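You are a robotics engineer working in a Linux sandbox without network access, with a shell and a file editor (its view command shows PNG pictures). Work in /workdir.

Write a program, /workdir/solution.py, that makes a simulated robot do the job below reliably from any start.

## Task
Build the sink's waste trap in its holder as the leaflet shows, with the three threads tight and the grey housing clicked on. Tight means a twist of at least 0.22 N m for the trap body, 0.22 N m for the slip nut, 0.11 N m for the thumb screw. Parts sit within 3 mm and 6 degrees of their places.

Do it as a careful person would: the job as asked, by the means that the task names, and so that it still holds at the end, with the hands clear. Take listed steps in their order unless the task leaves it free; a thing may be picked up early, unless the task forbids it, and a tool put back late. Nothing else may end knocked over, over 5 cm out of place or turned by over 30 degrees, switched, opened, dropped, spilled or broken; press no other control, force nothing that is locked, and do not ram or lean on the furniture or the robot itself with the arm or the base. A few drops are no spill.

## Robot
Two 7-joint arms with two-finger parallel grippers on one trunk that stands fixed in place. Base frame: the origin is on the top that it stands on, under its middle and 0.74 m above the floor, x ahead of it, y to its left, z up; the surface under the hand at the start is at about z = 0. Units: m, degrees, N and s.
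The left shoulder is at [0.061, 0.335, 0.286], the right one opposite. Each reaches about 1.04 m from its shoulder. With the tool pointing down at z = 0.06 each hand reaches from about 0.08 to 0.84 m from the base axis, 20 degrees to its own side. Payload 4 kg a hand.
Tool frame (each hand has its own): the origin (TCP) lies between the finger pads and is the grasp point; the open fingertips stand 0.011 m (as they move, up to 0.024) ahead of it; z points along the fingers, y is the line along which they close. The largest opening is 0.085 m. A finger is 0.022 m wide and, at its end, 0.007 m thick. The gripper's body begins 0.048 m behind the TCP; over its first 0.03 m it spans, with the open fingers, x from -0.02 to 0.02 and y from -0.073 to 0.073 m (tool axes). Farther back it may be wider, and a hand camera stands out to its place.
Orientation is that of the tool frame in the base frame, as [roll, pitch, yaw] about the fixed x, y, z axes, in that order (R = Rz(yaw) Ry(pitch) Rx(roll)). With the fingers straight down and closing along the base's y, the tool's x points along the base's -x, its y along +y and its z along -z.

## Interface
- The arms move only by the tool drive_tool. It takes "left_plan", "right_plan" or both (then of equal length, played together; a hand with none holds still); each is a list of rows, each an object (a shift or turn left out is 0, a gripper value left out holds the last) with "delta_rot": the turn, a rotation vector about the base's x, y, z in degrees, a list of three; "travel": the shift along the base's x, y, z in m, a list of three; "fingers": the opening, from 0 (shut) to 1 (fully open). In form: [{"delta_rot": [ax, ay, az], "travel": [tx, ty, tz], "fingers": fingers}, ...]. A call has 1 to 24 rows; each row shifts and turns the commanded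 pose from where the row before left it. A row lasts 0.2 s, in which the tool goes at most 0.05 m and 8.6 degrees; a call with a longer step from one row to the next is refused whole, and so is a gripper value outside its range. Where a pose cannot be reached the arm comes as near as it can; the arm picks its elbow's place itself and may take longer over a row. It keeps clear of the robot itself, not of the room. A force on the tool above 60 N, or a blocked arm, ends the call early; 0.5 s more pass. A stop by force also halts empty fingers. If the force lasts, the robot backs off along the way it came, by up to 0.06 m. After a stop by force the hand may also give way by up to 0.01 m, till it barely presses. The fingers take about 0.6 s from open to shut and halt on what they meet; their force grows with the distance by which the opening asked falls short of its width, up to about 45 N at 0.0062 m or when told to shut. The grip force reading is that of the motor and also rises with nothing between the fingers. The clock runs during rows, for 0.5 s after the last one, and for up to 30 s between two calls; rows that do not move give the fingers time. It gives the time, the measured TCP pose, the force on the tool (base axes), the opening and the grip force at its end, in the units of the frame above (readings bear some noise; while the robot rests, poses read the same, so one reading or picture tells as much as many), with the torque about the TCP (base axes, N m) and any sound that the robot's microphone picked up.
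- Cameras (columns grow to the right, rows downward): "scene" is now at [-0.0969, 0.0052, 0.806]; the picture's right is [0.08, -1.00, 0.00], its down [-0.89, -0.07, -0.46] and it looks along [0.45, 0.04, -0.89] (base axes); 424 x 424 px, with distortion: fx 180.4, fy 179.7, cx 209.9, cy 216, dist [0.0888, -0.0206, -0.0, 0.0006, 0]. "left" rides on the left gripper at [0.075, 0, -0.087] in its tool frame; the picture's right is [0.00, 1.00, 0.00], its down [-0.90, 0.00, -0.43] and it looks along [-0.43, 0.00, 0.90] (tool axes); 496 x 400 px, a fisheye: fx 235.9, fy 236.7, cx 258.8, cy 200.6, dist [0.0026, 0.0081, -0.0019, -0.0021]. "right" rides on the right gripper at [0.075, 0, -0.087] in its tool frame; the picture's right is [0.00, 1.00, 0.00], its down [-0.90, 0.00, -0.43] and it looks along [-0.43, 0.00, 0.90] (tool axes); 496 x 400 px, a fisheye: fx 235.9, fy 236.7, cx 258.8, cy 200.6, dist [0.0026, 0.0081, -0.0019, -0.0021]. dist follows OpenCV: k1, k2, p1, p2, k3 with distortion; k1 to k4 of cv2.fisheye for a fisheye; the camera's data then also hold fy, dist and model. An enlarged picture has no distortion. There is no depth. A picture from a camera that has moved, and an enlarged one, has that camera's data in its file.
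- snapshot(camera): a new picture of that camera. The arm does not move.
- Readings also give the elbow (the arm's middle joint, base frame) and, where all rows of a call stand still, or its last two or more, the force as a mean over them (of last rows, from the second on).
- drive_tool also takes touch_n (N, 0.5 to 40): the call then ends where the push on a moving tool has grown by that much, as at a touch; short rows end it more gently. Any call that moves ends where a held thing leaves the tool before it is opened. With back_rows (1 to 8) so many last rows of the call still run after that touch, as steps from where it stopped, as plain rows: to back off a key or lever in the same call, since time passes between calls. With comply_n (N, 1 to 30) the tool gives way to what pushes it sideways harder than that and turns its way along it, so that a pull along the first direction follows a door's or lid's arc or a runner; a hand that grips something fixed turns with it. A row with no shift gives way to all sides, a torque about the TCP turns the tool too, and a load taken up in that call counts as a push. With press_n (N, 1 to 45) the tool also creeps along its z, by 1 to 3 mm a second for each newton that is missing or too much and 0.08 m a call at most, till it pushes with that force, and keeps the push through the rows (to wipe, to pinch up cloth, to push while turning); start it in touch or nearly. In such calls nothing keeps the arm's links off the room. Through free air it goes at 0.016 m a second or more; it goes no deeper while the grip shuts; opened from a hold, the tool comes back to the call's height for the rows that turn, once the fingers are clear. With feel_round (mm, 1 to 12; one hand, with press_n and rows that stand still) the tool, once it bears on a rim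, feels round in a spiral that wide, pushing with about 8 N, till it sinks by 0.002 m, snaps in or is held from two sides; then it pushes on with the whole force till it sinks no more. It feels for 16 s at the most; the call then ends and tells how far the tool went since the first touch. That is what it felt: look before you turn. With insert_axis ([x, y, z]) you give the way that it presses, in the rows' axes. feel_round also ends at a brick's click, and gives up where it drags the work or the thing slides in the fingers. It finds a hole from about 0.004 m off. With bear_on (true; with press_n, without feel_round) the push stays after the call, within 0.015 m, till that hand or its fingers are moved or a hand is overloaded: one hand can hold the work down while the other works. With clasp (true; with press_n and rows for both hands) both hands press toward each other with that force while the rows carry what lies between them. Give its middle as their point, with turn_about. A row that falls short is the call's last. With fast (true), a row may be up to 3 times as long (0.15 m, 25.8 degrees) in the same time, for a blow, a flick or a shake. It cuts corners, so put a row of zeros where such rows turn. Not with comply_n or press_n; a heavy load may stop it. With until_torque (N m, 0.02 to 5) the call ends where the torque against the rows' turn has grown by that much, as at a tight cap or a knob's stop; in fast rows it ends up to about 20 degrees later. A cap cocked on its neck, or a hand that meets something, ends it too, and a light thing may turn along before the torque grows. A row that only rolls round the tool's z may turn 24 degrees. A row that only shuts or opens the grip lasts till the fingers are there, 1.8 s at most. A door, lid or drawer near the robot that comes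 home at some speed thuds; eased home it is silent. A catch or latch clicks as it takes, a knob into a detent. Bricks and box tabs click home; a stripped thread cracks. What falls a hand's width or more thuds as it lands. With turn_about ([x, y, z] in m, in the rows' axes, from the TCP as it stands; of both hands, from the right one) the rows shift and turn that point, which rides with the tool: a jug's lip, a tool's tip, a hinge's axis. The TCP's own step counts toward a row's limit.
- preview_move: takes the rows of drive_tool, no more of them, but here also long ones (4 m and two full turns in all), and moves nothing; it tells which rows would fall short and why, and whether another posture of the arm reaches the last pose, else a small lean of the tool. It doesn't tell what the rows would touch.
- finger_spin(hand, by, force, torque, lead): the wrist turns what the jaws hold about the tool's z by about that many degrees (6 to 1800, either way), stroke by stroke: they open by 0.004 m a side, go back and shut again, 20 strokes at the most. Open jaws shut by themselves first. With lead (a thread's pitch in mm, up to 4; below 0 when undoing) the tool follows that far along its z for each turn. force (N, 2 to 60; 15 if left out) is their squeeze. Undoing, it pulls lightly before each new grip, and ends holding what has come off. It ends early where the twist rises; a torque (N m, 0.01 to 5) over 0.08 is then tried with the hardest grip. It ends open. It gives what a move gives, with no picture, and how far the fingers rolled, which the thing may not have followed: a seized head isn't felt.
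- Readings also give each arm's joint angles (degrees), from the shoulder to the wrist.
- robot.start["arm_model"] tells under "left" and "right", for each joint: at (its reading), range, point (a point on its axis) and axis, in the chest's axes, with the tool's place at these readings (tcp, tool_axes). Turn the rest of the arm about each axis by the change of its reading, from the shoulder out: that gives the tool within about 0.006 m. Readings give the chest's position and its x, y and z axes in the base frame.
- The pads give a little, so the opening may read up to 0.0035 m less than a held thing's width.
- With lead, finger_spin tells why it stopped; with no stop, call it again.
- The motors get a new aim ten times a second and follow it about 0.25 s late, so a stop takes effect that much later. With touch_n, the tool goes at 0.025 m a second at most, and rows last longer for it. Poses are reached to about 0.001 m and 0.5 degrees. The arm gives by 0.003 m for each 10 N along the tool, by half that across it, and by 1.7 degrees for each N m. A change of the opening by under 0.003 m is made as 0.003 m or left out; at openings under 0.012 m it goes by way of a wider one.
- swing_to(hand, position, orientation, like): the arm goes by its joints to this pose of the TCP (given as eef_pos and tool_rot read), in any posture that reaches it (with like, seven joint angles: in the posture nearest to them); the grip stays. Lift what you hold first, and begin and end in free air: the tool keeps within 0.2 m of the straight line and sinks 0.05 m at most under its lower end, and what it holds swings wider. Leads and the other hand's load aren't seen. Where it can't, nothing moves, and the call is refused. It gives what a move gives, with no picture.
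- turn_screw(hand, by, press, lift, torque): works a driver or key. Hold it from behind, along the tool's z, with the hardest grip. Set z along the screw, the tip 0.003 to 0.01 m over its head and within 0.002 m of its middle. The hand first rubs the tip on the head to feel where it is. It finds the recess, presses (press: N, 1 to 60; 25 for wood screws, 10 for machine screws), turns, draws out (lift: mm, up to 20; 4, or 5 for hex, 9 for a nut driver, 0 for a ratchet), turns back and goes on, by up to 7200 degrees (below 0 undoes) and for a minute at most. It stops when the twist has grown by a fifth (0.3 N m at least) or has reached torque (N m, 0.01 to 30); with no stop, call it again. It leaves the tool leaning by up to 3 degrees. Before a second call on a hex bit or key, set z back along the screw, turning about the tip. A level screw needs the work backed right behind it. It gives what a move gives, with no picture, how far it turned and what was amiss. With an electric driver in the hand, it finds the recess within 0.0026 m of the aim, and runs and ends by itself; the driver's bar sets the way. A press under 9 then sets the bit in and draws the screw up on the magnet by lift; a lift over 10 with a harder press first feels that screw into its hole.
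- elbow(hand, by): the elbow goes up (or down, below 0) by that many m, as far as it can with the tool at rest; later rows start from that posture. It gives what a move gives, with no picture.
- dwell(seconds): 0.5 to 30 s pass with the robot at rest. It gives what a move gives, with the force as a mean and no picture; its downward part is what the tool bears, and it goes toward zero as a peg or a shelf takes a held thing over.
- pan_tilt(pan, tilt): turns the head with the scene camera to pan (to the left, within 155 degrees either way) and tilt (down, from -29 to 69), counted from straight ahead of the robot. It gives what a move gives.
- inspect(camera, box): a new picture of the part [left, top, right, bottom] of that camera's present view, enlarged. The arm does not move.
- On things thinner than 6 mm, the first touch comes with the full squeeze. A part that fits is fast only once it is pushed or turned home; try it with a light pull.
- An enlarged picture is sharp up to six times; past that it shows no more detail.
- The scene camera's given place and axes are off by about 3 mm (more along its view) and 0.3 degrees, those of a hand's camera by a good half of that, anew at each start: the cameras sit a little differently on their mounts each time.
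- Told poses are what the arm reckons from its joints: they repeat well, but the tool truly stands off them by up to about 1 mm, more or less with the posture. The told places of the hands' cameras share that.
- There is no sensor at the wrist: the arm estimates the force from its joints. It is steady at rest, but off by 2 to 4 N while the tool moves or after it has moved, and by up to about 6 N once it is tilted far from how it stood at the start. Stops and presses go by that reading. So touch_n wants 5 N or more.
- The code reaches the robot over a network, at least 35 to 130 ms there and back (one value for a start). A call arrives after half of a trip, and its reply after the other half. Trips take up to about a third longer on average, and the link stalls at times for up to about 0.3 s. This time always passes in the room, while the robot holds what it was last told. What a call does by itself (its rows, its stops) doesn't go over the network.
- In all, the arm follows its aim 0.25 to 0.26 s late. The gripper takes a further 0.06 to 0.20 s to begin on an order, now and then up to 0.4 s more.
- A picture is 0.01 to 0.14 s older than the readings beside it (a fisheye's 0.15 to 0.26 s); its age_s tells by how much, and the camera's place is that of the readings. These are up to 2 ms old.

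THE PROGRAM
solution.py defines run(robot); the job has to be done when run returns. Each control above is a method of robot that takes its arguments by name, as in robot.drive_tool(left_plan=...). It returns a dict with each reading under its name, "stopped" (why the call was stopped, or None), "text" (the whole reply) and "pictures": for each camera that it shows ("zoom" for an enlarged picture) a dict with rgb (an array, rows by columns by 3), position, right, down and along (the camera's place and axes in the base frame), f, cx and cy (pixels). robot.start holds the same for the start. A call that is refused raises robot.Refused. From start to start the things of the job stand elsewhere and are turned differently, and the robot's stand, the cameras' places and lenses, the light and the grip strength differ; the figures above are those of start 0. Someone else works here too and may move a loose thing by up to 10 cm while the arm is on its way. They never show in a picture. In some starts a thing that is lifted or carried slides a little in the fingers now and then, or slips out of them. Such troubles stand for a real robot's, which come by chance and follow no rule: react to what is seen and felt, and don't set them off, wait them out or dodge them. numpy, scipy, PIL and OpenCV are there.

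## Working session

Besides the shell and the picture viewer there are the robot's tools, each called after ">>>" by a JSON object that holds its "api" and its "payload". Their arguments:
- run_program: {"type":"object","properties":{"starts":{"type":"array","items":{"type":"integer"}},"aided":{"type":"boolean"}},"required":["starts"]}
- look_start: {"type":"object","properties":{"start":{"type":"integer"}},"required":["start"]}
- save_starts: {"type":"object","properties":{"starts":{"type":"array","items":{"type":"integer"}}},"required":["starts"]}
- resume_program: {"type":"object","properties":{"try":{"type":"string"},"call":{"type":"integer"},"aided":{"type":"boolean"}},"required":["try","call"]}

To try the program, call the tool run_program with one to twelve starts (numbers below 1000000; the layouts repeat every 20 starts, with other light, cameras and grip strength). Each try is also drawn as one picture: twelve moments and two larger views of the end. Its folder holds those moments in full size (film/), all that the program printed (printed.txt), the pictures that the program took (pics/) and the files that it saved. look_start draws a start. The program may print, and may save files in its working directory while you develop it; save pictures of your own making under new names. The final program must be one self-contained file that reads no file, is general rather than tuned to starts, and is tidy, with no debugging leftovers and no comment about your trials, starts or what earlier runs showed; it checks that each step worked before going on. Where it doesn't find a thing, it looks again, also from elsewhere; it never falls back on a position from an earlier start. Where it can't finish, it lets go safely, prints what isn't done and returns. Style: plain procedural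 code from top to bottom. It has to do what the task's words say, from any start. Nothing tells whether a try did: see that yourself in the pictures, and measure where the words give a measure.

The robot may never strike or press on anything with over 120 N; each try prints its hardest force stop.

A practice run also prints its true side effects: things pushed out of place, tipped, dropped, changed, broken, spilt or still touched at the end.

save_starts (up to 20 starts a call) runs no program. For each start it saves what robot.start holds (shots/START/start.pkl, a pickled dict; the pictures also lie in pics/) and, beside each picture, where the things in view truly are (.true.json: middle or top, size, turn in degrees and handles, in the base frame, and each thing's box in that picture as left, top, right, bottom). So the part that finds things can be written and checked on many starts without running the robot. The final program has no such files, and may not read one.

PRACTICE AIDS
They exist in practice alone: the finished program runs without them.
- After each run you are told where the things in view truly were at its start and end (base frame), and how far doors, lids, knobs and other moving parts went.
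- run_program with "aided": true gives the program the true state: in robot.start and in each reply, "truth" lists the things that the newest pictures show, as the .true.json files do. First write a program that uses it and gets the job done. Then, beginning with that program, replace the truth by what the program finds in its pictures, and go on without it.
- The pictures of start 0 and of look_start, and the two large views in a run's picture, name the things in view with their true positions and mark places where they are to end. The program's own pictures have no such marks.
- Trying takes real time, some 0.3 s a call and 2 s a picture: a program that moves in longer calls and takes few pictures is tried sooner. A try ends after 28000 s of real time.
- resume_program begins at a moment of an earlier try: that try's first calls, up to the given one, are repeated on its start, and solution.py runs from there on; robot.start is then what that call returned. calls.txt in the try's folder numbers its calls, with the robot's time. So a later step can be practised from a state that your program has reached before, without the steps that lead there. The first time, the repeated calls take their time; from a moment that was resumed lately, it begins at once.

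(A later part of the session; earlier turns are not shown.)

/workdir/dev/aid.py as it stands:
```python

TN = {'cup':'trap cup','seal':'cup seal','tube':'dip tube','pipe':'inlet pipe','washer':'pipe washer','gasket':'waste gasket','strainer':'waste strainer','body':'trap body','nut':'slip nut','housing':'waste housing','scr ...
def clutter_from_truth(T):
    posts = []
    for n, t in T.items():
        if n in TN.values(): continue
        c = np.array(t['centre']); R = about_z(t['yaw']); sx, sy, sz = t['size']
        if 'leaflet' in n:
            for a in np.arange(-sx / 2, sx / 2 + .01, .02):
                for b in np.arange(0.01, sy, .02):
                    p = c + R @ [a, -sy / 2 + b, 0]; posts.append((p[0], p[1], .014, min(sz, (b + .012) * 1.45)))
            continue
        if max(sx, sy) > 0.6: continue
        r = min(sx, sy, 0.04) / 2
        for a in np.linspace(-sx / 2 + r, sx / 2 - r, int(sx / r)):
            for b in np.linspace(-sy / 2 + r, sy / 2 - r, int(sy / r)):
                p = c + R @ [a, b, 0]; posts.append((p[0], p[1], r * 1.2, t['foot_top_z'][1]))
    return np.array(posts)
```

```bash
cd /workdir/dev; cat p3.py p4.py
```

```text
# ---------------------------------------------------------------- the parts

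def polygon_edges(corners):
    corners = np.array(corners, float) * MM
    return list(zip(corners, np.roll(corners, -1, 0)))


OUTLET = frame([0, 0, 0.0375], turn(Y, 90))
SOLIDS = {
    'holder': [solid([(22, 12), (30, 12), (30, 23), (22, 23)], faint=(0, 1, 3)),
               solid([(22, 10), (60, 10), (60, 11), (22, 11)], faint=(0, 1, 2, 3))],
    'block': [solid([(3.5, 20.5), (25, 20.5), (25, 21.5), (3.5, 22)], faint=(0, 1, 2))],
    'cup': [solid([(0, 0), (18, 0), (18, 11.5), (23.5, 11.5), (27, 17), (28.3, 24), (28.4, 45.1), (24.5, 45.3),
                   (24.8, 60.5), (23.7, 62), (22.1, 62), (21.4, 61.1), (21.4, 16.7), (0, 16.7)],
                  faint=(1, 2, 3, 4, 5, 12))],
    'foot': [],
    'seal': [solid([(25.8, 0), (27.7, 0), (28.55, 1.1), (28.5, 2.8), (27.7, 3.9), (25.8, 3.9), (24.9, 2.8),
                    (25, 0.8)], faint=(0, 1, 4, 5))],
    'tube': [solid([(12.9, 0), (15.9, 0), (15.95, 59.2), (15.2, 60), (13.7, 60), (12.9, 59.2)])],
    'body': [solid([(25.4, 0), (28.2, 0.6), (28.4, 55), (20, 62), (20.2, 81.9), (16.4, 82), (16.4, 58), (25, 52)],
                   faint=(6, 7)),
             solid([(12.5, 27), (15.5, 27), (15.5, 61), (12.5, 61)], faint=(0, 1), pose=OUTLET)],
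    'pipe': [solid([(12.9, 0), (16.05, 0.8), (16.05, 78), (16.05, 95), (15.2, 96), (13.7, 96), (12.9, 95.2)])],
    'washer': [solid([(16.45, 0.7), (20.05, 1), (19.95, 5.2), (19.2, 6.1), (17.2, 6.1), (16.3, 5.2)],
                     faint=(3, 4))],
    'nut': [solid([(20.6, 0.3), (25.1, 1.2), (24.9, 21.7), (23.15, 24.2), (17.2, 24.2), (16.35, 23.2),
                   (16.4, 20.3), (20.4, 20.3)], faint=(7,))],
    'housing': [solid([(16.6, 0), (19.75, 0.3), (19.8, 20.4), (28.9, 34.5), (28.9, 42.4), (23, 42.5), (22.9, 45),
                       (22.1, 46), (20.6, 46), (19.8, 45.1), (19.8, 34), (12.7, 21)], faint=(2, 10, 11)),
                solid([(3.3, 22), (6.95, 22), (6.95, 35.5), (6.2, 36.5), (4.1, 36.5), (3.3, 35.5)],
                      faint=(0, 1))],
    'gasket': [solid([(23.45, 0.6), (29.05, 0.9), (28.95, 3.7), (28.2, 4.6), (24.15, 4.6), (23.3, 3.7)],
                     faint=(3, 4))],
    'strainer': [solid([(3.5, 0), (17.5, 0), (19.5, 9), (29.35, 9), (29.4, 11.3), (28.65, 12.1), (19.2, 12.1),
                        (15, 3), (3.5, 3)], faint=(0, 2))],
    'screw': [solid([(0, 0), (2, 0), (3, 1.3), (2.9, 16), (6.5, 16.5), (6.4, 26), (10, 27.8), (10.1, 40.1),
                     (9.15, 41), (0, 41)])],
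}
STRAIGHT_EDGES = {
    'holder': polygon_edges([about_z(30 + 60 * k) @ [21.4, 0, 23] for k in range(6)]),
    'block': polygon_edges([(-18, -18, 22), (18, -18, 22), (18, 18, 22), (-18, 18, 22)]),
    'foot': polygon_edges([about_z(30 + 60 * k) @ [20.8, 0, 0] for k in range(6)]),
}

ORDER = ('cup', 'seal', 'tube', 'body', 'pipe', 'washer', 'nut', 'housing', 'gasket', 'strainer', 'screw')
RINGS = ('seal', 'washer', 'gasket')

RAIL = 0.009
YAWS = {'holder': range(-20, 40, 10), 'block': range(-30, 60, 15), 'body': range(0, 360, 20)}

# Tones against the table's (brightness, redness, yellowness), and how far they may stray.
SHADES = {'white': ((0.35, -0.14, -0.22), (0.3, 0.07, 0.1)), 'grey': ((-0.3, -0.18, -0.3), (0.3, 0.08, 0.12)),
          'steel': ((0.2, -0.16, -0.28), (0.5, 0.08, 0.12)), 'black': ((-1.0, -0.06, -0.18), (0.35, 0.1, 0.15)),
          'red': ((-0.45, 0.65, -0.12), (0.35, 0.22, 0.15)), 'blue': ((-0.35, -0.5, -0.76), (0.35, 0.16, 0.22)),
          'brown': ((-0.25, 0.12, 0.03), (0.3, 0.05, 0.08))}
COLOURS = {'holder': 'grey', 'block': 'brown', 'cup': 'white', 'seal': 'black', 'tube': 'grey', 'body': 'white',
           'pipe': 'white', 'washer': 'red', 'nut': 'white', 'housing': 'grey', 'gasket': 'blue',
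           'strainer': 'steel', 'screw': 'steel'}
LEAST_SHARE = {'seal': 0.05, 'washer': 0.07, 'gasket': 0.07, 'body': 0.4}

# Where the fingers take a part, in mm: its diameter there, that height, and the shoulder below it.
GRIPS = {'cup': (56.5, 36, -99), 'tube': (32, 53, 42.5), 'body': (40.3, 72, 62.5), 'pipe': (32, 78, -99),
         'nut': (50, 13, -99), 'housing': (57.8, 40, -99), 'strainer': (58.8, 14, -99), 'screw': (20.2, 36, -99)}


def radius_of(name):
    return SOLIDS[name][0]['corners'][:, 0].max()


def height_of(name):
    return SOLIDS[name][0]['corners'][:, 1].max()


def middle_of(name, pose):
    return apply(pose, height_of(name) / 2 * Z)


def upright(name, pose):
    return pose[2, 2] > 0.95 or (name in RINGS and pose[2, 2] < -0.95)


def part_balls(name, pose):
    """A part as balls (x, y, z, radius) strung along its rims."""
    balls = []
    for body in SOLIDS[name]:
        radius, top = body['corners'].max(0)
        bottom = body['corners'][:, 1].min()
        for z in np.linspace(bottom + 4 * MM, top - 4 * MM, int((top - bottom) / 0.02) + 2):
            rim = ring_points(radius - 4 * MM, z, 10)[0]
            balls.append(np.c_[apply(pose @ body['pose'], rim), np.full(10, 5 * MM)])
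    return np.vstack(balls)


def part_posts(name, pose):
    """A part as upright cylinders (x, y, radius, top)."""
    posts = []
    for body in SOLIDS[name]:
        radius, top = body['corners'].max(0)
        axis = apply(pose @ body['pose'], np.linspace(body['corners'][:, 1].min(), top, 7)[:, None] * Z)
        if abs(unit(axis[-1] - axis[0])[2]) > 0.95:
            posts.append((*axis[3, :2], radius, axis[:, 2].max()))
        else:
            posts += [(x, y, radius, z + radius) for x, y, z in axis[1:-1]]
    return np.array(posts)


# ---------------------------------------------------------------- planning

PARKED = np.array([-75.0, 10, 0, 95, 0, 75, 0])
ROOMY = 0.025
APPROACH = 0.075


def obstacles(*without):
    parts = [part_posts(name, pose) for name, pose in job['poses'].items() if name not in without]
    return np.vstack([fixed_posts(), job['clutter'], *parts])


def parked_balls(hand):
    return np.vstack([arm_balls(hand, PARKED), placed(forward(hand, PARKED)[2], gripper_balls(0.085)[:3])])


def posture(hand, poses, balls, posts, near=None):
    """The room along these neighbouring tool poses and the joints at the first, in the best posture."""
    best = -1.0, None
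    idle = parked_balls(other(hand))
    for swivel in (0, 25, -25, 50, -50):
        chain = [solve_arm(hand, poses[0], swivel, near)]
        for pose in poses[1:]:
            chain.append(None if chain[-1] is None else solve_arm(hand, pose, swivel, chain[-1]))
        if chain[-1] is None or np.abs(np.diff(chain, axis=0)).max(initial=0) > 50:
            continue
        room = min(ROOMY, *[arm_gap(hand, joints, balls, posts, idle) for joints in chain])
        spare = min((JOINT_LIMITS - np.abs(chain)).min(), 15)
        score = room * (1 - abs(swivel) / 150) * (0.5 + spare / 30) if room > 0 else room
        if score > best[0]:
            best = score, chain[0]
        if score > ROOMY * 0.8:
            break
    return best


def way_room(hand, start, end, balls, posts, idle):
    """The least room on a swing from one posture to another; near its ends less is needed."""
    count = int(np.abs(end - start).max() / 4) + 3
    room = ROOMY
    for share in np.linspace(0, 1, count):
        joints = start + share * (end - start)
        ends = placed(forward(hand, joints)[2], balls)
        gap = min(arm_gap(hand, joints, balls, posts, idle), (ends[:, 2] - ends[:, 3]).min())
        room = min(room, gap + max(0, 0.02 - 0.002 * np.abs(end - start).max() * min(share, 1 - share)))
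        if room < 0:
            break
    return room


def raised(hand, joints, heights):
    """Postures above this one, with the tool as it is or else pointing down."""
    tool = forward(hand, joints)[2]
    level = aligning(tool[:3, 2], -Z) @ tool[:3, :3]
    out = unit((tool[:3, 3] - shoulder(hand)) * [1, 1, 0])
    for height in heights:
        place = tool[:3, 3] + max(height - tool[2, 3], 0.03) * Z
        for pose in (frame(place, tool[:3, :3]), frame(place, level), frame(place + 0.08 * out, level)):
            higher = solve_arm(hand, pose, near=joints)
            if higher is not None and np.abs(higher - joints).max() < 70:
                yield higher
                break


def find_way(hand, goal, balls, posts):
    """Postures that lead to the goal with room to spare, over as low a way as will do."""
    start, idle = joints_of(hand), body_balls(other(hand))[::2]
    heights = (0.14, 0.22, 0.32, 0.42)
    firsts, lasts = [start, *raised(hand, start, heights)], [goal, *raised(hand, goal, heights)]
    rooms, best = {}, (-1.0, None)
    for middle in ([], [np.array([0.0, 10, 0, 85, 0, 85, goal[6]])]):
        for i, k in sorted(np.ndindex(len(firsts), len(lasts)), key=lambda pair: (max(pair), sum(pair))):
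            way = [start, *[firsts[i]] * (i > 0), *middle, *[lasts[k]] * (k > 0), goal]
            room = ROOMY
            for a, b in zip(way, way[1:]):
                key = a.tobytes(), b.tobytes()
                if key not in rooms:
                    rooms[key] = way_room(hand, a, b, balls, posts, idle)
                room = min(room, rooms[key])
                if room <= best[0]:
                    break
            if room >= 0.02:
                return way[1:]
            best = max(best, (room, way[1:]), key=lambda option: option[0])
    if best[0] < 0.003:
        raise Setback('there is no clear way for the arm')
    return best[1]


def swing_along(hand, goal, pose=None):
    """Swings in pieces that are short enough for the tool to follow the way that was checked."""
    start = joints_of(hand)
    places = np.array([forward(hand, joints)[2][:3, 3] for joints in np.linspace(start, goal, 9)])
    bulge = np.linalg.norm(places - np.linspace(places[0], places[-1], 9), axis=1).max()
    if bulge > 0.12 or places[:, 2].min() < places[[0, -1], 2].min() - 0.025:
        swing_along(hand, (start + goal) / 2)
    swing(hand, goal, pose)


def tool_balls(hand):
    """The gripper and what it holds, in the tool's frame."""
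    load = job['load'].get(hand)
    return np.vstack([gripper_balls(width_of(hand))] + ([part_balls(*load)] if load else []))


def travel(hand, joints, pose=None):
    if joints is not PARKED:
        park(other(hand))
    held = [name for name, _ in job['load'].values()]
    way = find_way(hand, joints, tool_balls(hand), obstacles(*held))
    for stop in way[:-1]:
        swing_along(hand, stop)
    swing_along(hand, joints, pose)


def park(hand):
    if norm(tool_of(hand)[:3, 3] - forward(hand, PARKED)[2][:3, 3]) > 0.02:
        travel(hand, PARKED)


def grip_width(name):
    """The opening at which the fingers meet the part, and the one with which they come down."""
    if name in RINGS:
        wall = np.ptp(SOLIDS[name][0]['corners'][:, 0])
        return wall, wall + 11 * MM
    return GRIPS[name][0] * MM, (GRIPS[name][0] + 20) * MM


def grip_pose(name, pose, spin, lean):
    """The tool's pose for a grip on the part, spun about its axis and leaning from it."""
    axes, width = downward(spin, lean), grip_width(name)[0]
    if name in RINGS:
        place = (radius_of(name) - width / 2) * axes[:, 1] + 0.3 * MM * Z - tip_reach(width) * axes[:, 2]
        return pose @ frame(place, axes)
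    _, height, ledge = GRIPS[name]
    height = max(height, ledge + 11 * abs(axes[2, 0]) - 8 * axes[2, 2])
    tool = pose @ frame(height * MM * Z + (8 * MM - tip_reach(width)) * axes[:, 2], axes)
    lowest = apply(tool, tip_reach(width) * Z)[2] - 11 * MM * abs(tool[2, 0])
    return shifted(tool, max(0, 2 * MM - lowest) * Z)


def backed(tool, by=APPROACH):
    """The pose from which the hand comes in: back along the fingers, and mostly up."""
    return shifted(tool, by * unit(Z - tool[:3, 2]))


def grip_options(name, pose, leans, hands=HANDS):
    """The grips that can be reached, the best first, as (room, hand, spin, lean, joints)."""
    up = pose[2, :3]
    spins = np.arange(0, 360, 15) if abs(up[2]) > 0.9 else heading(up) + np.array([0, 180])
    balls, posts = gripper_balls(grip_width(name)[1]), obstacles(name)
    low_posts = posts[posts[:, 3] > pose[2, 3] + 7 * MM] if name in RINGS else posts
    options = []
    for spin in spins:
        for lean in leans:
            tool = grip_pose(name, pose, spin, lean)
            if tool[2, 2] > -0.45 or gap_to_posts(placed(tool, balls), low_posts) < 0:
                continue
            for hand in hands:
                room, joints = posture(hand, [backed(tool), tool], balls, low_posts, joints_of(hand))
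                if room > 1.5 * MM:
                    options.append((room, hand, spin, lean, joints))
    return sorted(options, key=lambda option: -grip_merit(pose, *option))


def grip_merit(pose, room, hand, spin, lean, joints):
    stretch = norm((pose[:3, 3] - shoulder(hand))[:2])
    return room - 0.01 * abs(stretch - 0.35) - 1e-5 * abs(joints[6] - 90)


def free_spots(name):
    """Places in front of the robot where the part could be put down, the best first."""
    spots = np.array([(x, y, 0.0) for x in np.arange(0.17, 0.47, 0.025) for y in np.arange(-0.35, 0.5, 0.025)])
    posts = obstacles(name)
    room = (np.hypot(spots[:, :1] - posts[:, 0], spots[:, 1:2] - posts[:, 1]) - posts[:, 2]).min(1)
    merit = np.minimum(room, 0.09) - 0.05 * np.linalg.norm(spots - job['poses'][name][:3, 3], axis=1)
    chosen = []
    for k in np.argsort(-merit):
        if room[k] > radius_of(name) + 0.015 and all(norm(spots[k] - spot) > 0.07 for spot in chosen):
            chosen.append(spots[k])
    return chosen[:8]


def put_down_option(hand, name, held, targets, without=()):
    """The roomiest of these poses for a part that is held this way, as (room, pose, joints)."""
    opened = gripper_balls(grip_width(name)[1])
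    balls, posts = np.vstack([opened, part_balls(name, held)]), obstacles(name, *without)
    best = -1.0, None, None
    for target in targets:
        tool = target @ inverse(held)
        if tool[2, 2] > -0.3 or gap_to_posts(placed(tool, balls), posts) <= best[0]:
            continue
        room, joints = posture(hand, [shifted(tool, 0.04 * Z), tool, backed(tool)], balls, posts)
        if room > best[0]:
            best = room, target, joints
        if room > 0.9 * ROOMY:
            break
    return best


def resting_pose(name, attitude, spot, yaw, roll=0.0):
    """A part over a spot of the table: standing (0), lying (90) or upside down (180)."""
    axes = about_z(yaw) @ about_y(attitude) @ about_z(roll)
    rise = radius_of(name) if attitude == 90 else height_of(name) / 2
    return frame(np.asarray(spot) + rise * Z - height_of(name) / 2 * axes[:, 2], axes)


def plan_regrip(name):
    """A grip and a pose to put the part in, so that it can then be taken from straight above."""
    pose = job['poses'][name]
    attitude = 90 * round(angle_between(pose[:3, 2], Z) / 90)
    yaws, spots = np.arange(0, 360, 30), free_spots(name)
    stands = [job['poses']['block'][:3, 3] + SCREW_IN_BLOCK * Z] if name == 'screw' else spots
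    goals = []
    if attitude < 180:
        leans = (45, -45, 55, -55, 35, -35, 65, -65) if attitude else (0, 15, -15, 30, -30, 45, -45)
        goals.append((leans, [frame(spot, about_z(yaw)) for spot in stands for yaw in yaws]))
    if attitude == 90:
        roll = heading(-pose[2, :3] * [1, -1, 1])
        turned = [resting_pose(name, 90, spot, yaw, roll) for spot in spots for yaw in (90, -90, 45, -45)]
        turned = [p for p in turned if grip_options(name, p, (45, -45))[:1] and
                  grip_options(name, p, (45, -45))[0][0] > 0.4 * ROOMY] if False else turned
        goals.append(((90, -90, 75, -75, 105, -105, 120, -120, 135, -135), turned))
    for leans, targets in goals:
        best = 3 * MM, None
        for room, hand, spin, lean, joints in grip_options(name, pose, leans)[:6]:
            held = inverse(grip_pose(name, pose, spin, lean)) @ pose
            down_room, target, _ = put_down_option(hand, name, held, targets, ['block'] * (name == 'screw'))
            if min(room, down_room) > best[0]:
                best = min(room, down_room), (hand, spin, lean, joints, target)
            if best[0] > 0.6 * ROOMY:
                break
        if best[1]:
            return best[1]
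    raise Setback('no hand can get at it')


SCREW_IN_BLOCK = 0.006
```

```bash
cd /workdir/dev; cat p5.py; cat s3.py; cat s2.py; cat dbg.py
```

```text
# ---------------------------------------------------------------- finding things

def top_view(views, low, high, cell):
    """Pictures from one place, redrawn as a camera there would see the table if it looked straight down."""
    eye = views[-1]['pose'][:3, 3]
    xs, ys = np.arange(high[0], low[0], -cell), np.arange(high[1], low[1], -cell)
    table = np.dstack([*np.meshgrid(xs, ys, indexing='ij'), np.zeros((len(xs), len(ys)))])
    total, weight = np.zeros(table.shape, np.float32), np.zeros(table.shape[:2], np.float32)
    for view in views:
        pixels = project(view, table).astype(np.float32)
        inset = np.minimum(pixels, np.array(view['rgb'].shape[1::-1]) - 1 - pixels).min(2)
        share = np.clip(inset, 0, 20) * (view['f'][0] / 500) ** 4
        total += cv2.remap(view['rgb'], pixels, None, cv2.INTER_CUBIC) * share[..., None]
        weight += share
    return {'pose': frame(eye, np.c_[-Y, -X, -Z]), 'f': np.full(2, eye[2] / cell), 'model': None, 'dist': None,
            'middle': (high - eye[:2])[::-1] / cell, 'rgb': np.clip(total / (weight[..., None] + 1e-9), 0, 255),
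            'shown': weight > 0, 'table': table, 'cell': cell}


def tones(rgb):
    """Brightness, redness and yellowness, all as logarithms."""
    r, g, b = np.moveaxis(np.log(rgb + 6), -1, 0)
    return np.stack([(r + g + b) / 3, r - g, g - b], -1)


def against_table(view):
    """The view's tones less those of the bare table, which are fitted as a smooth surface."""
    tone = tones(cv2.GaussianBlur(view['rgb'], (0, 0), 0.8))
    coarse, shown = tone[::8, ::8], view['shown'][::8, ::8]
    x, y, _ = np.moveaxis(view['table'][::8, ::8], -1, 0)
    wood = shown & (coarse[..., 1] > 0.03) & (coarse[..., 2] > 0.12) & (x > 0) & (x < 0.42)
    table = usual = np.median(coarse[wood], 0)
    x, y = x - x[wood].mean(), y - y[wood].mean()
    terms = np.dstack([x ** 0, x, y, x * x, x * y, y * y]).reshape(-1, 6)
    for _ in range(4):
        miss = (coarse - table) / (0.3, 0.05, 0.08)
        weighted = terms.T * (np.exp(-(miss ** 2).sum(2)) * shown).ravel()
        normal = weighted @ terms + np.diag([0, 1, 1, 3, 3, 3]) * 3
        table = usual + (terms @ np.linalg.solve(normal, weighted @ (coarse - usual).reshape(-1, 3))).reshape(coarse.shape)
    return tone - cv2.resize(table.astype(np.float32), tone.shape[1::-1])


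def disc(view, radius):
    return cv2.getStructuringElement(cv2.MORPH_ELLIPSE, (2 * round(radius / view['cell']) + 1,) * 2)


def shadow_of(view, balls):
    """The part of a top view that these balls cover."""
    cover = np.zeros(view['shown'].shape, np.uint8)
    balls = balls[balls[:, 2] < view['pose'][2, 3] - 0.03]
    for ball, pixel in zip(balls, project(view, balls[:, :3])):
        radius = ball[3] / MM * pixels_per_mm(view, ball[:3]) * 1.15
        cv2.circle(cover, pixel.round().astype(int).tolist(), int(radius) + 1, 1, -1)
    return cover.astype(bool)


def post_balls(posts):
    return np.vstack([rod((x, y, bottom), (x, y, top), radius) for x, y, radius, bottom, top in posts])


def read_table(view):
    """Adds to a top view where it shows the robot, and where anything else than the bare table."""
    view['tones'] = against_table(view)
    bright, red, yellow = np.moveaxis(view['tones'], -1, 0)
    odd = np.hypot(red / 0.085, (yellow - 0.15 * np.minimum(bright, 0)) / 0.13) > 1
    view['things'] = (odd | (bright < -0.7) | (bright > 0.45)) & view['shown']
    robot = [body_balls(hand) for hand in HANDS] + [post_balls(fixed_posts())]
    view['robot'] = shadow_of(view, np.vstack(robot))
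    view['shore'] = cv2.distanceTransform((view['things'] | ~view['shown']).astype(np.uint8), cv2.DIST_L2, 3)
    return view


def likeness(view, shade):
    """For each pixel, how near its colour is to this shade."""
    if shade not in view:
        middle, spread = np.array(SHADES[shade], np.float32)
        near = np.exp(-0.5 * (((view['tones'] - middle) / spread) ** 2).sum(2))
        view[shade] = cv2.dilate(near * view['shown'], np.ones((2, 2)))
    return view[shade]


def skin_points(view, name, pose):
    """Points spread evenly over what the view shows of the part's main solid."""
    corners, eye = SOLIDS[name][0]['corners'], view['pose'][:3, 3]
    points, areas = [], []
    for a, b in zip(corners, np.roll(corners, -1, 0)):
        out = unit(np.array([b[1] - a[1], a[0] - b[0]]))
        for radius, height in line_points(a, b, 0.012)[0] + 0.3 * MM * out:
            ring = ring_points(radius, height, 16)[0]
            normals = (unit(ring * [1, 1, 0]) * out[0] + out[1] * Z) @ pose[:3, :3].T
            facing = (normals * unit(eye - apply(pose, ring))).sum(1) * (normals[:, 2] > -0.1)
            points.append(ring)
            areas.append(np.maximum(facing, 0) * (1.3 + normals[:, 2]) * radius * min(norm(b - a), 0.012))
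    points, areas = np.vstack(points), np.concatenate(areas)
    areas = np.cumsum(areas * unhidden(apply(pose, points), eye, [(name, pose)], ()))
    return points[np.searchsorted(areas, (np.arange(32) + 0.5) / 32 * areas[-1])]


def attitudes(name, any_way):
    """The poses in which a part may rest over the origin: as it is laid out, or else any way."""
    standing = [frame(RAIL * Z * (name in RINGS), about_z(yaw)) for yaw in YAWS.get(name, [0])]
    rolls = (79, -79) if name == 'body' else (0,)
    lying = [resting_pose(name, 90, 0, yaw, roll) for yaw in range(0, 360, 15) for roll in rolls]
    if name in (*RINGS, 'holder', 'block') or not any_way:
        return lying if name in ('body', 'screw') else standing
    inverted = [resting_pose(name, 180, 0, yaw) for yaw in YAWS.get(name, [0])]
    return standing + inverted + lying * (name != 'strainer')


def resting_freedoms(name, pose):
    spun = name in YAWS or abs(pose[2, 2]) < 0.9
    rolled = name == 'body' and abs(pose[2, 2]) < 0.9
    return slides(X, Y) + tilts(*[Z] * spun, *[pose[:3, 2]] * rolled)


def colour_match(view, name, pose, shifts):
    pixels = project(view, apply(pose, skin_points(view, name, pose)) + shifts[:, None])
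    return sample(likeness(view, COLOURS[name]), pixels).mean(1)


def edge_match(view, name, pose, shifts, blur):
    points, ways = visible_edges(view, name, pose, spacing=4 * MM)
    if len(points) < 12:
        return np.zeros(len(shifts))
    normals = edge_normals(view, pose, points, ways)[1]
    pixels = project(view, apply(pose, points) + shifts[:, None])
    strength = edge_strength(gradients(view, blur * pixels_per_mm(view, pose[:3, 3])), pixels, normals)
    return (strength / (strength + 5)).mean(1)


def judged(view, name, pose):
    """A pose near this one that matches the top view best, as (score, name, pose)."""
    here = np.zeros((1, 3))
    pose = refine(view, name, pose, resting_freedoms(name, pose), slack=3.0)[1]
    colour = colour_match(view, name, pose, here)[0]
    return edge_match(view, name, pose, here, 1.0)[0] * np.sqrt(colour), name, pose


def sightings(view, name, any_way):
    """The places where the top view may show the part, as (score, name, pose)."""
    size = 2 * round(radius_of(name) / view['cell']) + 1
    share = cv2.blur(likeness(view, COLOURS[name]), (size, size))
    spots = view['table'][::3, ::3].reshape(-1, 3)
    inside = cv2.erode(view['robot'].astype(np.uint8), disc(view, 0.02))
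    likely = (share > LEAST_SHARE.get(name, 0.2)) & (view['shore'] * view['cell'] < 0.04) & (inside == 0)
    pixels = project(view, spots + min(height_of(name) / 2, 0.028) * Z)
    spots = spots[(sample(likely.astype(np.float32), pixels) > 0.5) & in_picture(view, pixels) & (spots[:, 0] < 0.68)]
    patches = np.unique((spots / 0.2).round(), axis=0, return_inverse=True)[1].ravel()
    rough = []
    for patch in np.unique(patches):
        middle = spots[patches == patch].mean(0)
        for attitude in attitudes(name, any_way):
            pose, shifts = shifted(attitude, middle), spots[patches == patch] - middle
            colour = colour_match(view, name, pose, shifts)
            best = np.argsort(-colour)[:500]
            scores = edge_match(view, name, pose, shifts[best], 1.7) * np.sqrt(colour[best])
            rough += [(scores[k], shifted(pose, shifts[best[k]])) for k in np.argsort(-scores)[:40:3]]
    chosen = []
    for _, pose in sorted(rough, key=lambda option: -option[0]):
        if len(chosen) < 6 and all(norm((pose - p)[:3, 3]) + 0.02 * norm(pose[:3, :3] - p[:3, :3]) > 0.015 for p in chosen):
            chosen.append(pose)
    return [judged(view, name, pose) for pose in chosen]
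from s2 import *
import core
def cached(s):
    rgb, shown, pose, T, now = pickle.load(open(f'/tmp/top{s}.pkl', 'rb')); cell = 1.25 * MM; low, high = np.array([-0.15, -0.85]), np.array([0.85, 0.9]); eye = pose[:3, 3]
    xs, ys = np.arange(high[0], low[0], -cell), np.arange(high[1], low[1], -cell)
    v = {'pose': pose, 'f': np.full(2, eye[2] / cell), 'model': None, 'dist': None, 'middle': (high - eye[:2])[::-1] / cell, 'rgb': rgb.astype(np.float32), 'shown': shown, 'cell': cell, 'table': np.dstack([*np.meshgrid(xs, ys, indexing='ij'), np.zeros((len(xs), len(ys)))])}
    job['now'] = now; return read_table(v), T
def right(n, p, P):
    if n == 'holder': return 'block' not in P or norm((p[:3, 3] - P['block'][:3, 3])[:2] - [.06, -.315]) < .04
    return n in P and norm(middle_of(n, p) - middle_of(n, P[n])) < .012 and (angle_between(p[:3, 2], P[n][:3, 2]) < 15)
if __name__ == '__main__':
    for s in map(int, sys.argv[1:]):
        t0 = time.time(); v, T = cached(s); P = true_poses(T); out = []
        for n in ('holder', 'block', *ORDER):
            S = sightings(v, n, False)
            good = max([sc for sc, _, p in S if right(n, p, P)], default=0); bad = max([sc for sc, _, p in S if not right(n, p, P)], default=0)
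            out.append(f'{n[:4]} {good*100:2.0f}/{bad*100:2.0f}')
        print(s, f'{time.time()-t0:.0f}s', ' '.join(out), flush=True)
from s1 import *
exec(open('aid.py').read())
def true_poses(T):
    P = {}
    for n, tn in TN.items():
        if tn not in T: continue
        t = T[tn]; c = np.array(t['centre'])
        if n == 'body':
            c = c - 0.0165 * about_z(t['yaw'])[:, 0]; P[n] = resting_pose(n, 90, c * [1, 1, 0], t['yaw'] - 90, 80)
        elif n == 'screw': P[n] = resting_pose(n, 90, c * [1, 1, 0], t['yaw'] + 180)
        else: P[n] = frame([c[0], c[1], t['foot_top_z'][0]])
    return P
if __name__ == '__main__':
    RINGZ = {'cup': (23, 62), 'seal': (26.7, 3.9), 'tube': (14.4, 60), 'pipe': (14.4, 96), 'washer': (18.2, 6.1), 'nut': (20.5, 24.2), 'housing': (26, 42.4), 'gasket': (26.2, 4.6), 'strainer': (24.5, 12.1), 'block': (11, 22)}
    S = {n: [] for n in [*RINGZ, 'body', 'screw']}; ims = []
    for s in range(100, 120):
        v, T, now = scene_top(s); Q = against_table(v); P = true_poses(T)
        pickle.dump((v['rgb'].astype(np.uint8), v['shown'], v['pose'], T, now), open(f'/tmp/top{s}.pkl', 'wb'))
        for n, p in P.items():
            if n in RINGZ:
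                _, p = best_shift(v, n, p, lattice(X, Y, 8 * MM, MM), 1.0); pts = apply(p, ring_points(RINGZ[n][0] * MM, RINGZ[n][1] * MM, 24)[0])
            else: pts = apply(p, np.linspace(.5, .9, 9)[:, None] * height_of(n) * Z) + radius_of(n) * .5 * Z
            S[n].append(np.median(sample(Q, project(v, pts)), 0))
        m = np.linalg.norm(Q / (0.75, 0.14, 0.22), axis=2)
        im = v['rgb'][:, :, ::-1].astype(np.uint8).copy(); im[m > 1] = im[m > 1] // 2 + np.uint8([127, 0, 127]); ims.append(cv2.resize(im[130:730, 200:1200], (500, 300), interpolation=cv2.INTER_AREA))
    for n in S: print(f'{n:9s}', np.percentile(S[n], 10, 0).round(2), np.median(S[n], 0).round(2), np.percentile(S[n], 90, 0).round(2))
    cv2.imwrite('/tmp/m.png', np.vstack([np.hstack(ims[i:i + 4]) for i in range(0, 20, 4)]))

import pickle
np.set_printoptions(precision=4, suppress=True, linewidth=170)
def begin(robot):
    job.update(robot=robot, now=robot.start, mount={c: np.eye(4) for c in (*HANDS, 'scene')}, lens={})
    for hand in HANDS:
        lens = view_of(robot.start['pictures'][hand], hand)
        lens['on_tool'] = inverse(tool_of(hand)) @ lens['told']
        job['lens'][hand] = lens
def keep(name, view):
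    v = {k: x for k, x in view.items() if isinstance(k, str)}; v['rgb'] = v['rgb'].astype(np.uint8)
    v['now'] = {k: x for k, x in job['now'].items() if k not in ('pictures', 'text')}
    pickle.dump(v, open(name + '.pkl', 'wb'))
def load(f):
    v = pickle.load(open(f, 'rb')); v['rgb'] = v['rgb'].astype(np.float32); return v
def brief(h, tag=''):
    r = job['now']
    print(tag, 't', r['t'], h[0], r[h+'_eef_pos'], 'F', r[h+'_wrist_force'], 'M', r[h+'_moment'], 'w', r[h+'_gripper_width'], r[h+'_gripper_force'], r['stopped'] or '', [l for l in r['text'].split('\n') if ':' not in l or not l.startswith(('t:','left','right','chest','head'))])
def overlay(view, items, scale=1):
    im = cv2.resize(np.ascontiguousarray(view['rgb'][:, :, ::-1]).astype(np.uint8), None, fx=scale, fy=scale, interpolation=cv2.INTER_CUBIC)
    for name, pose, others, boxes in items:
        p, w = visible_edges(view, name, pose, others, boxes, 2 * MM)
        for u in (project(view, apply(pose, p)) + .5) * scale - .5: cv2.circle(im, tuple(int(round(x * 8)) for x in u), 6, (0, 255, 0), -1, cv2.LINE_AA, 3)
    return im
```

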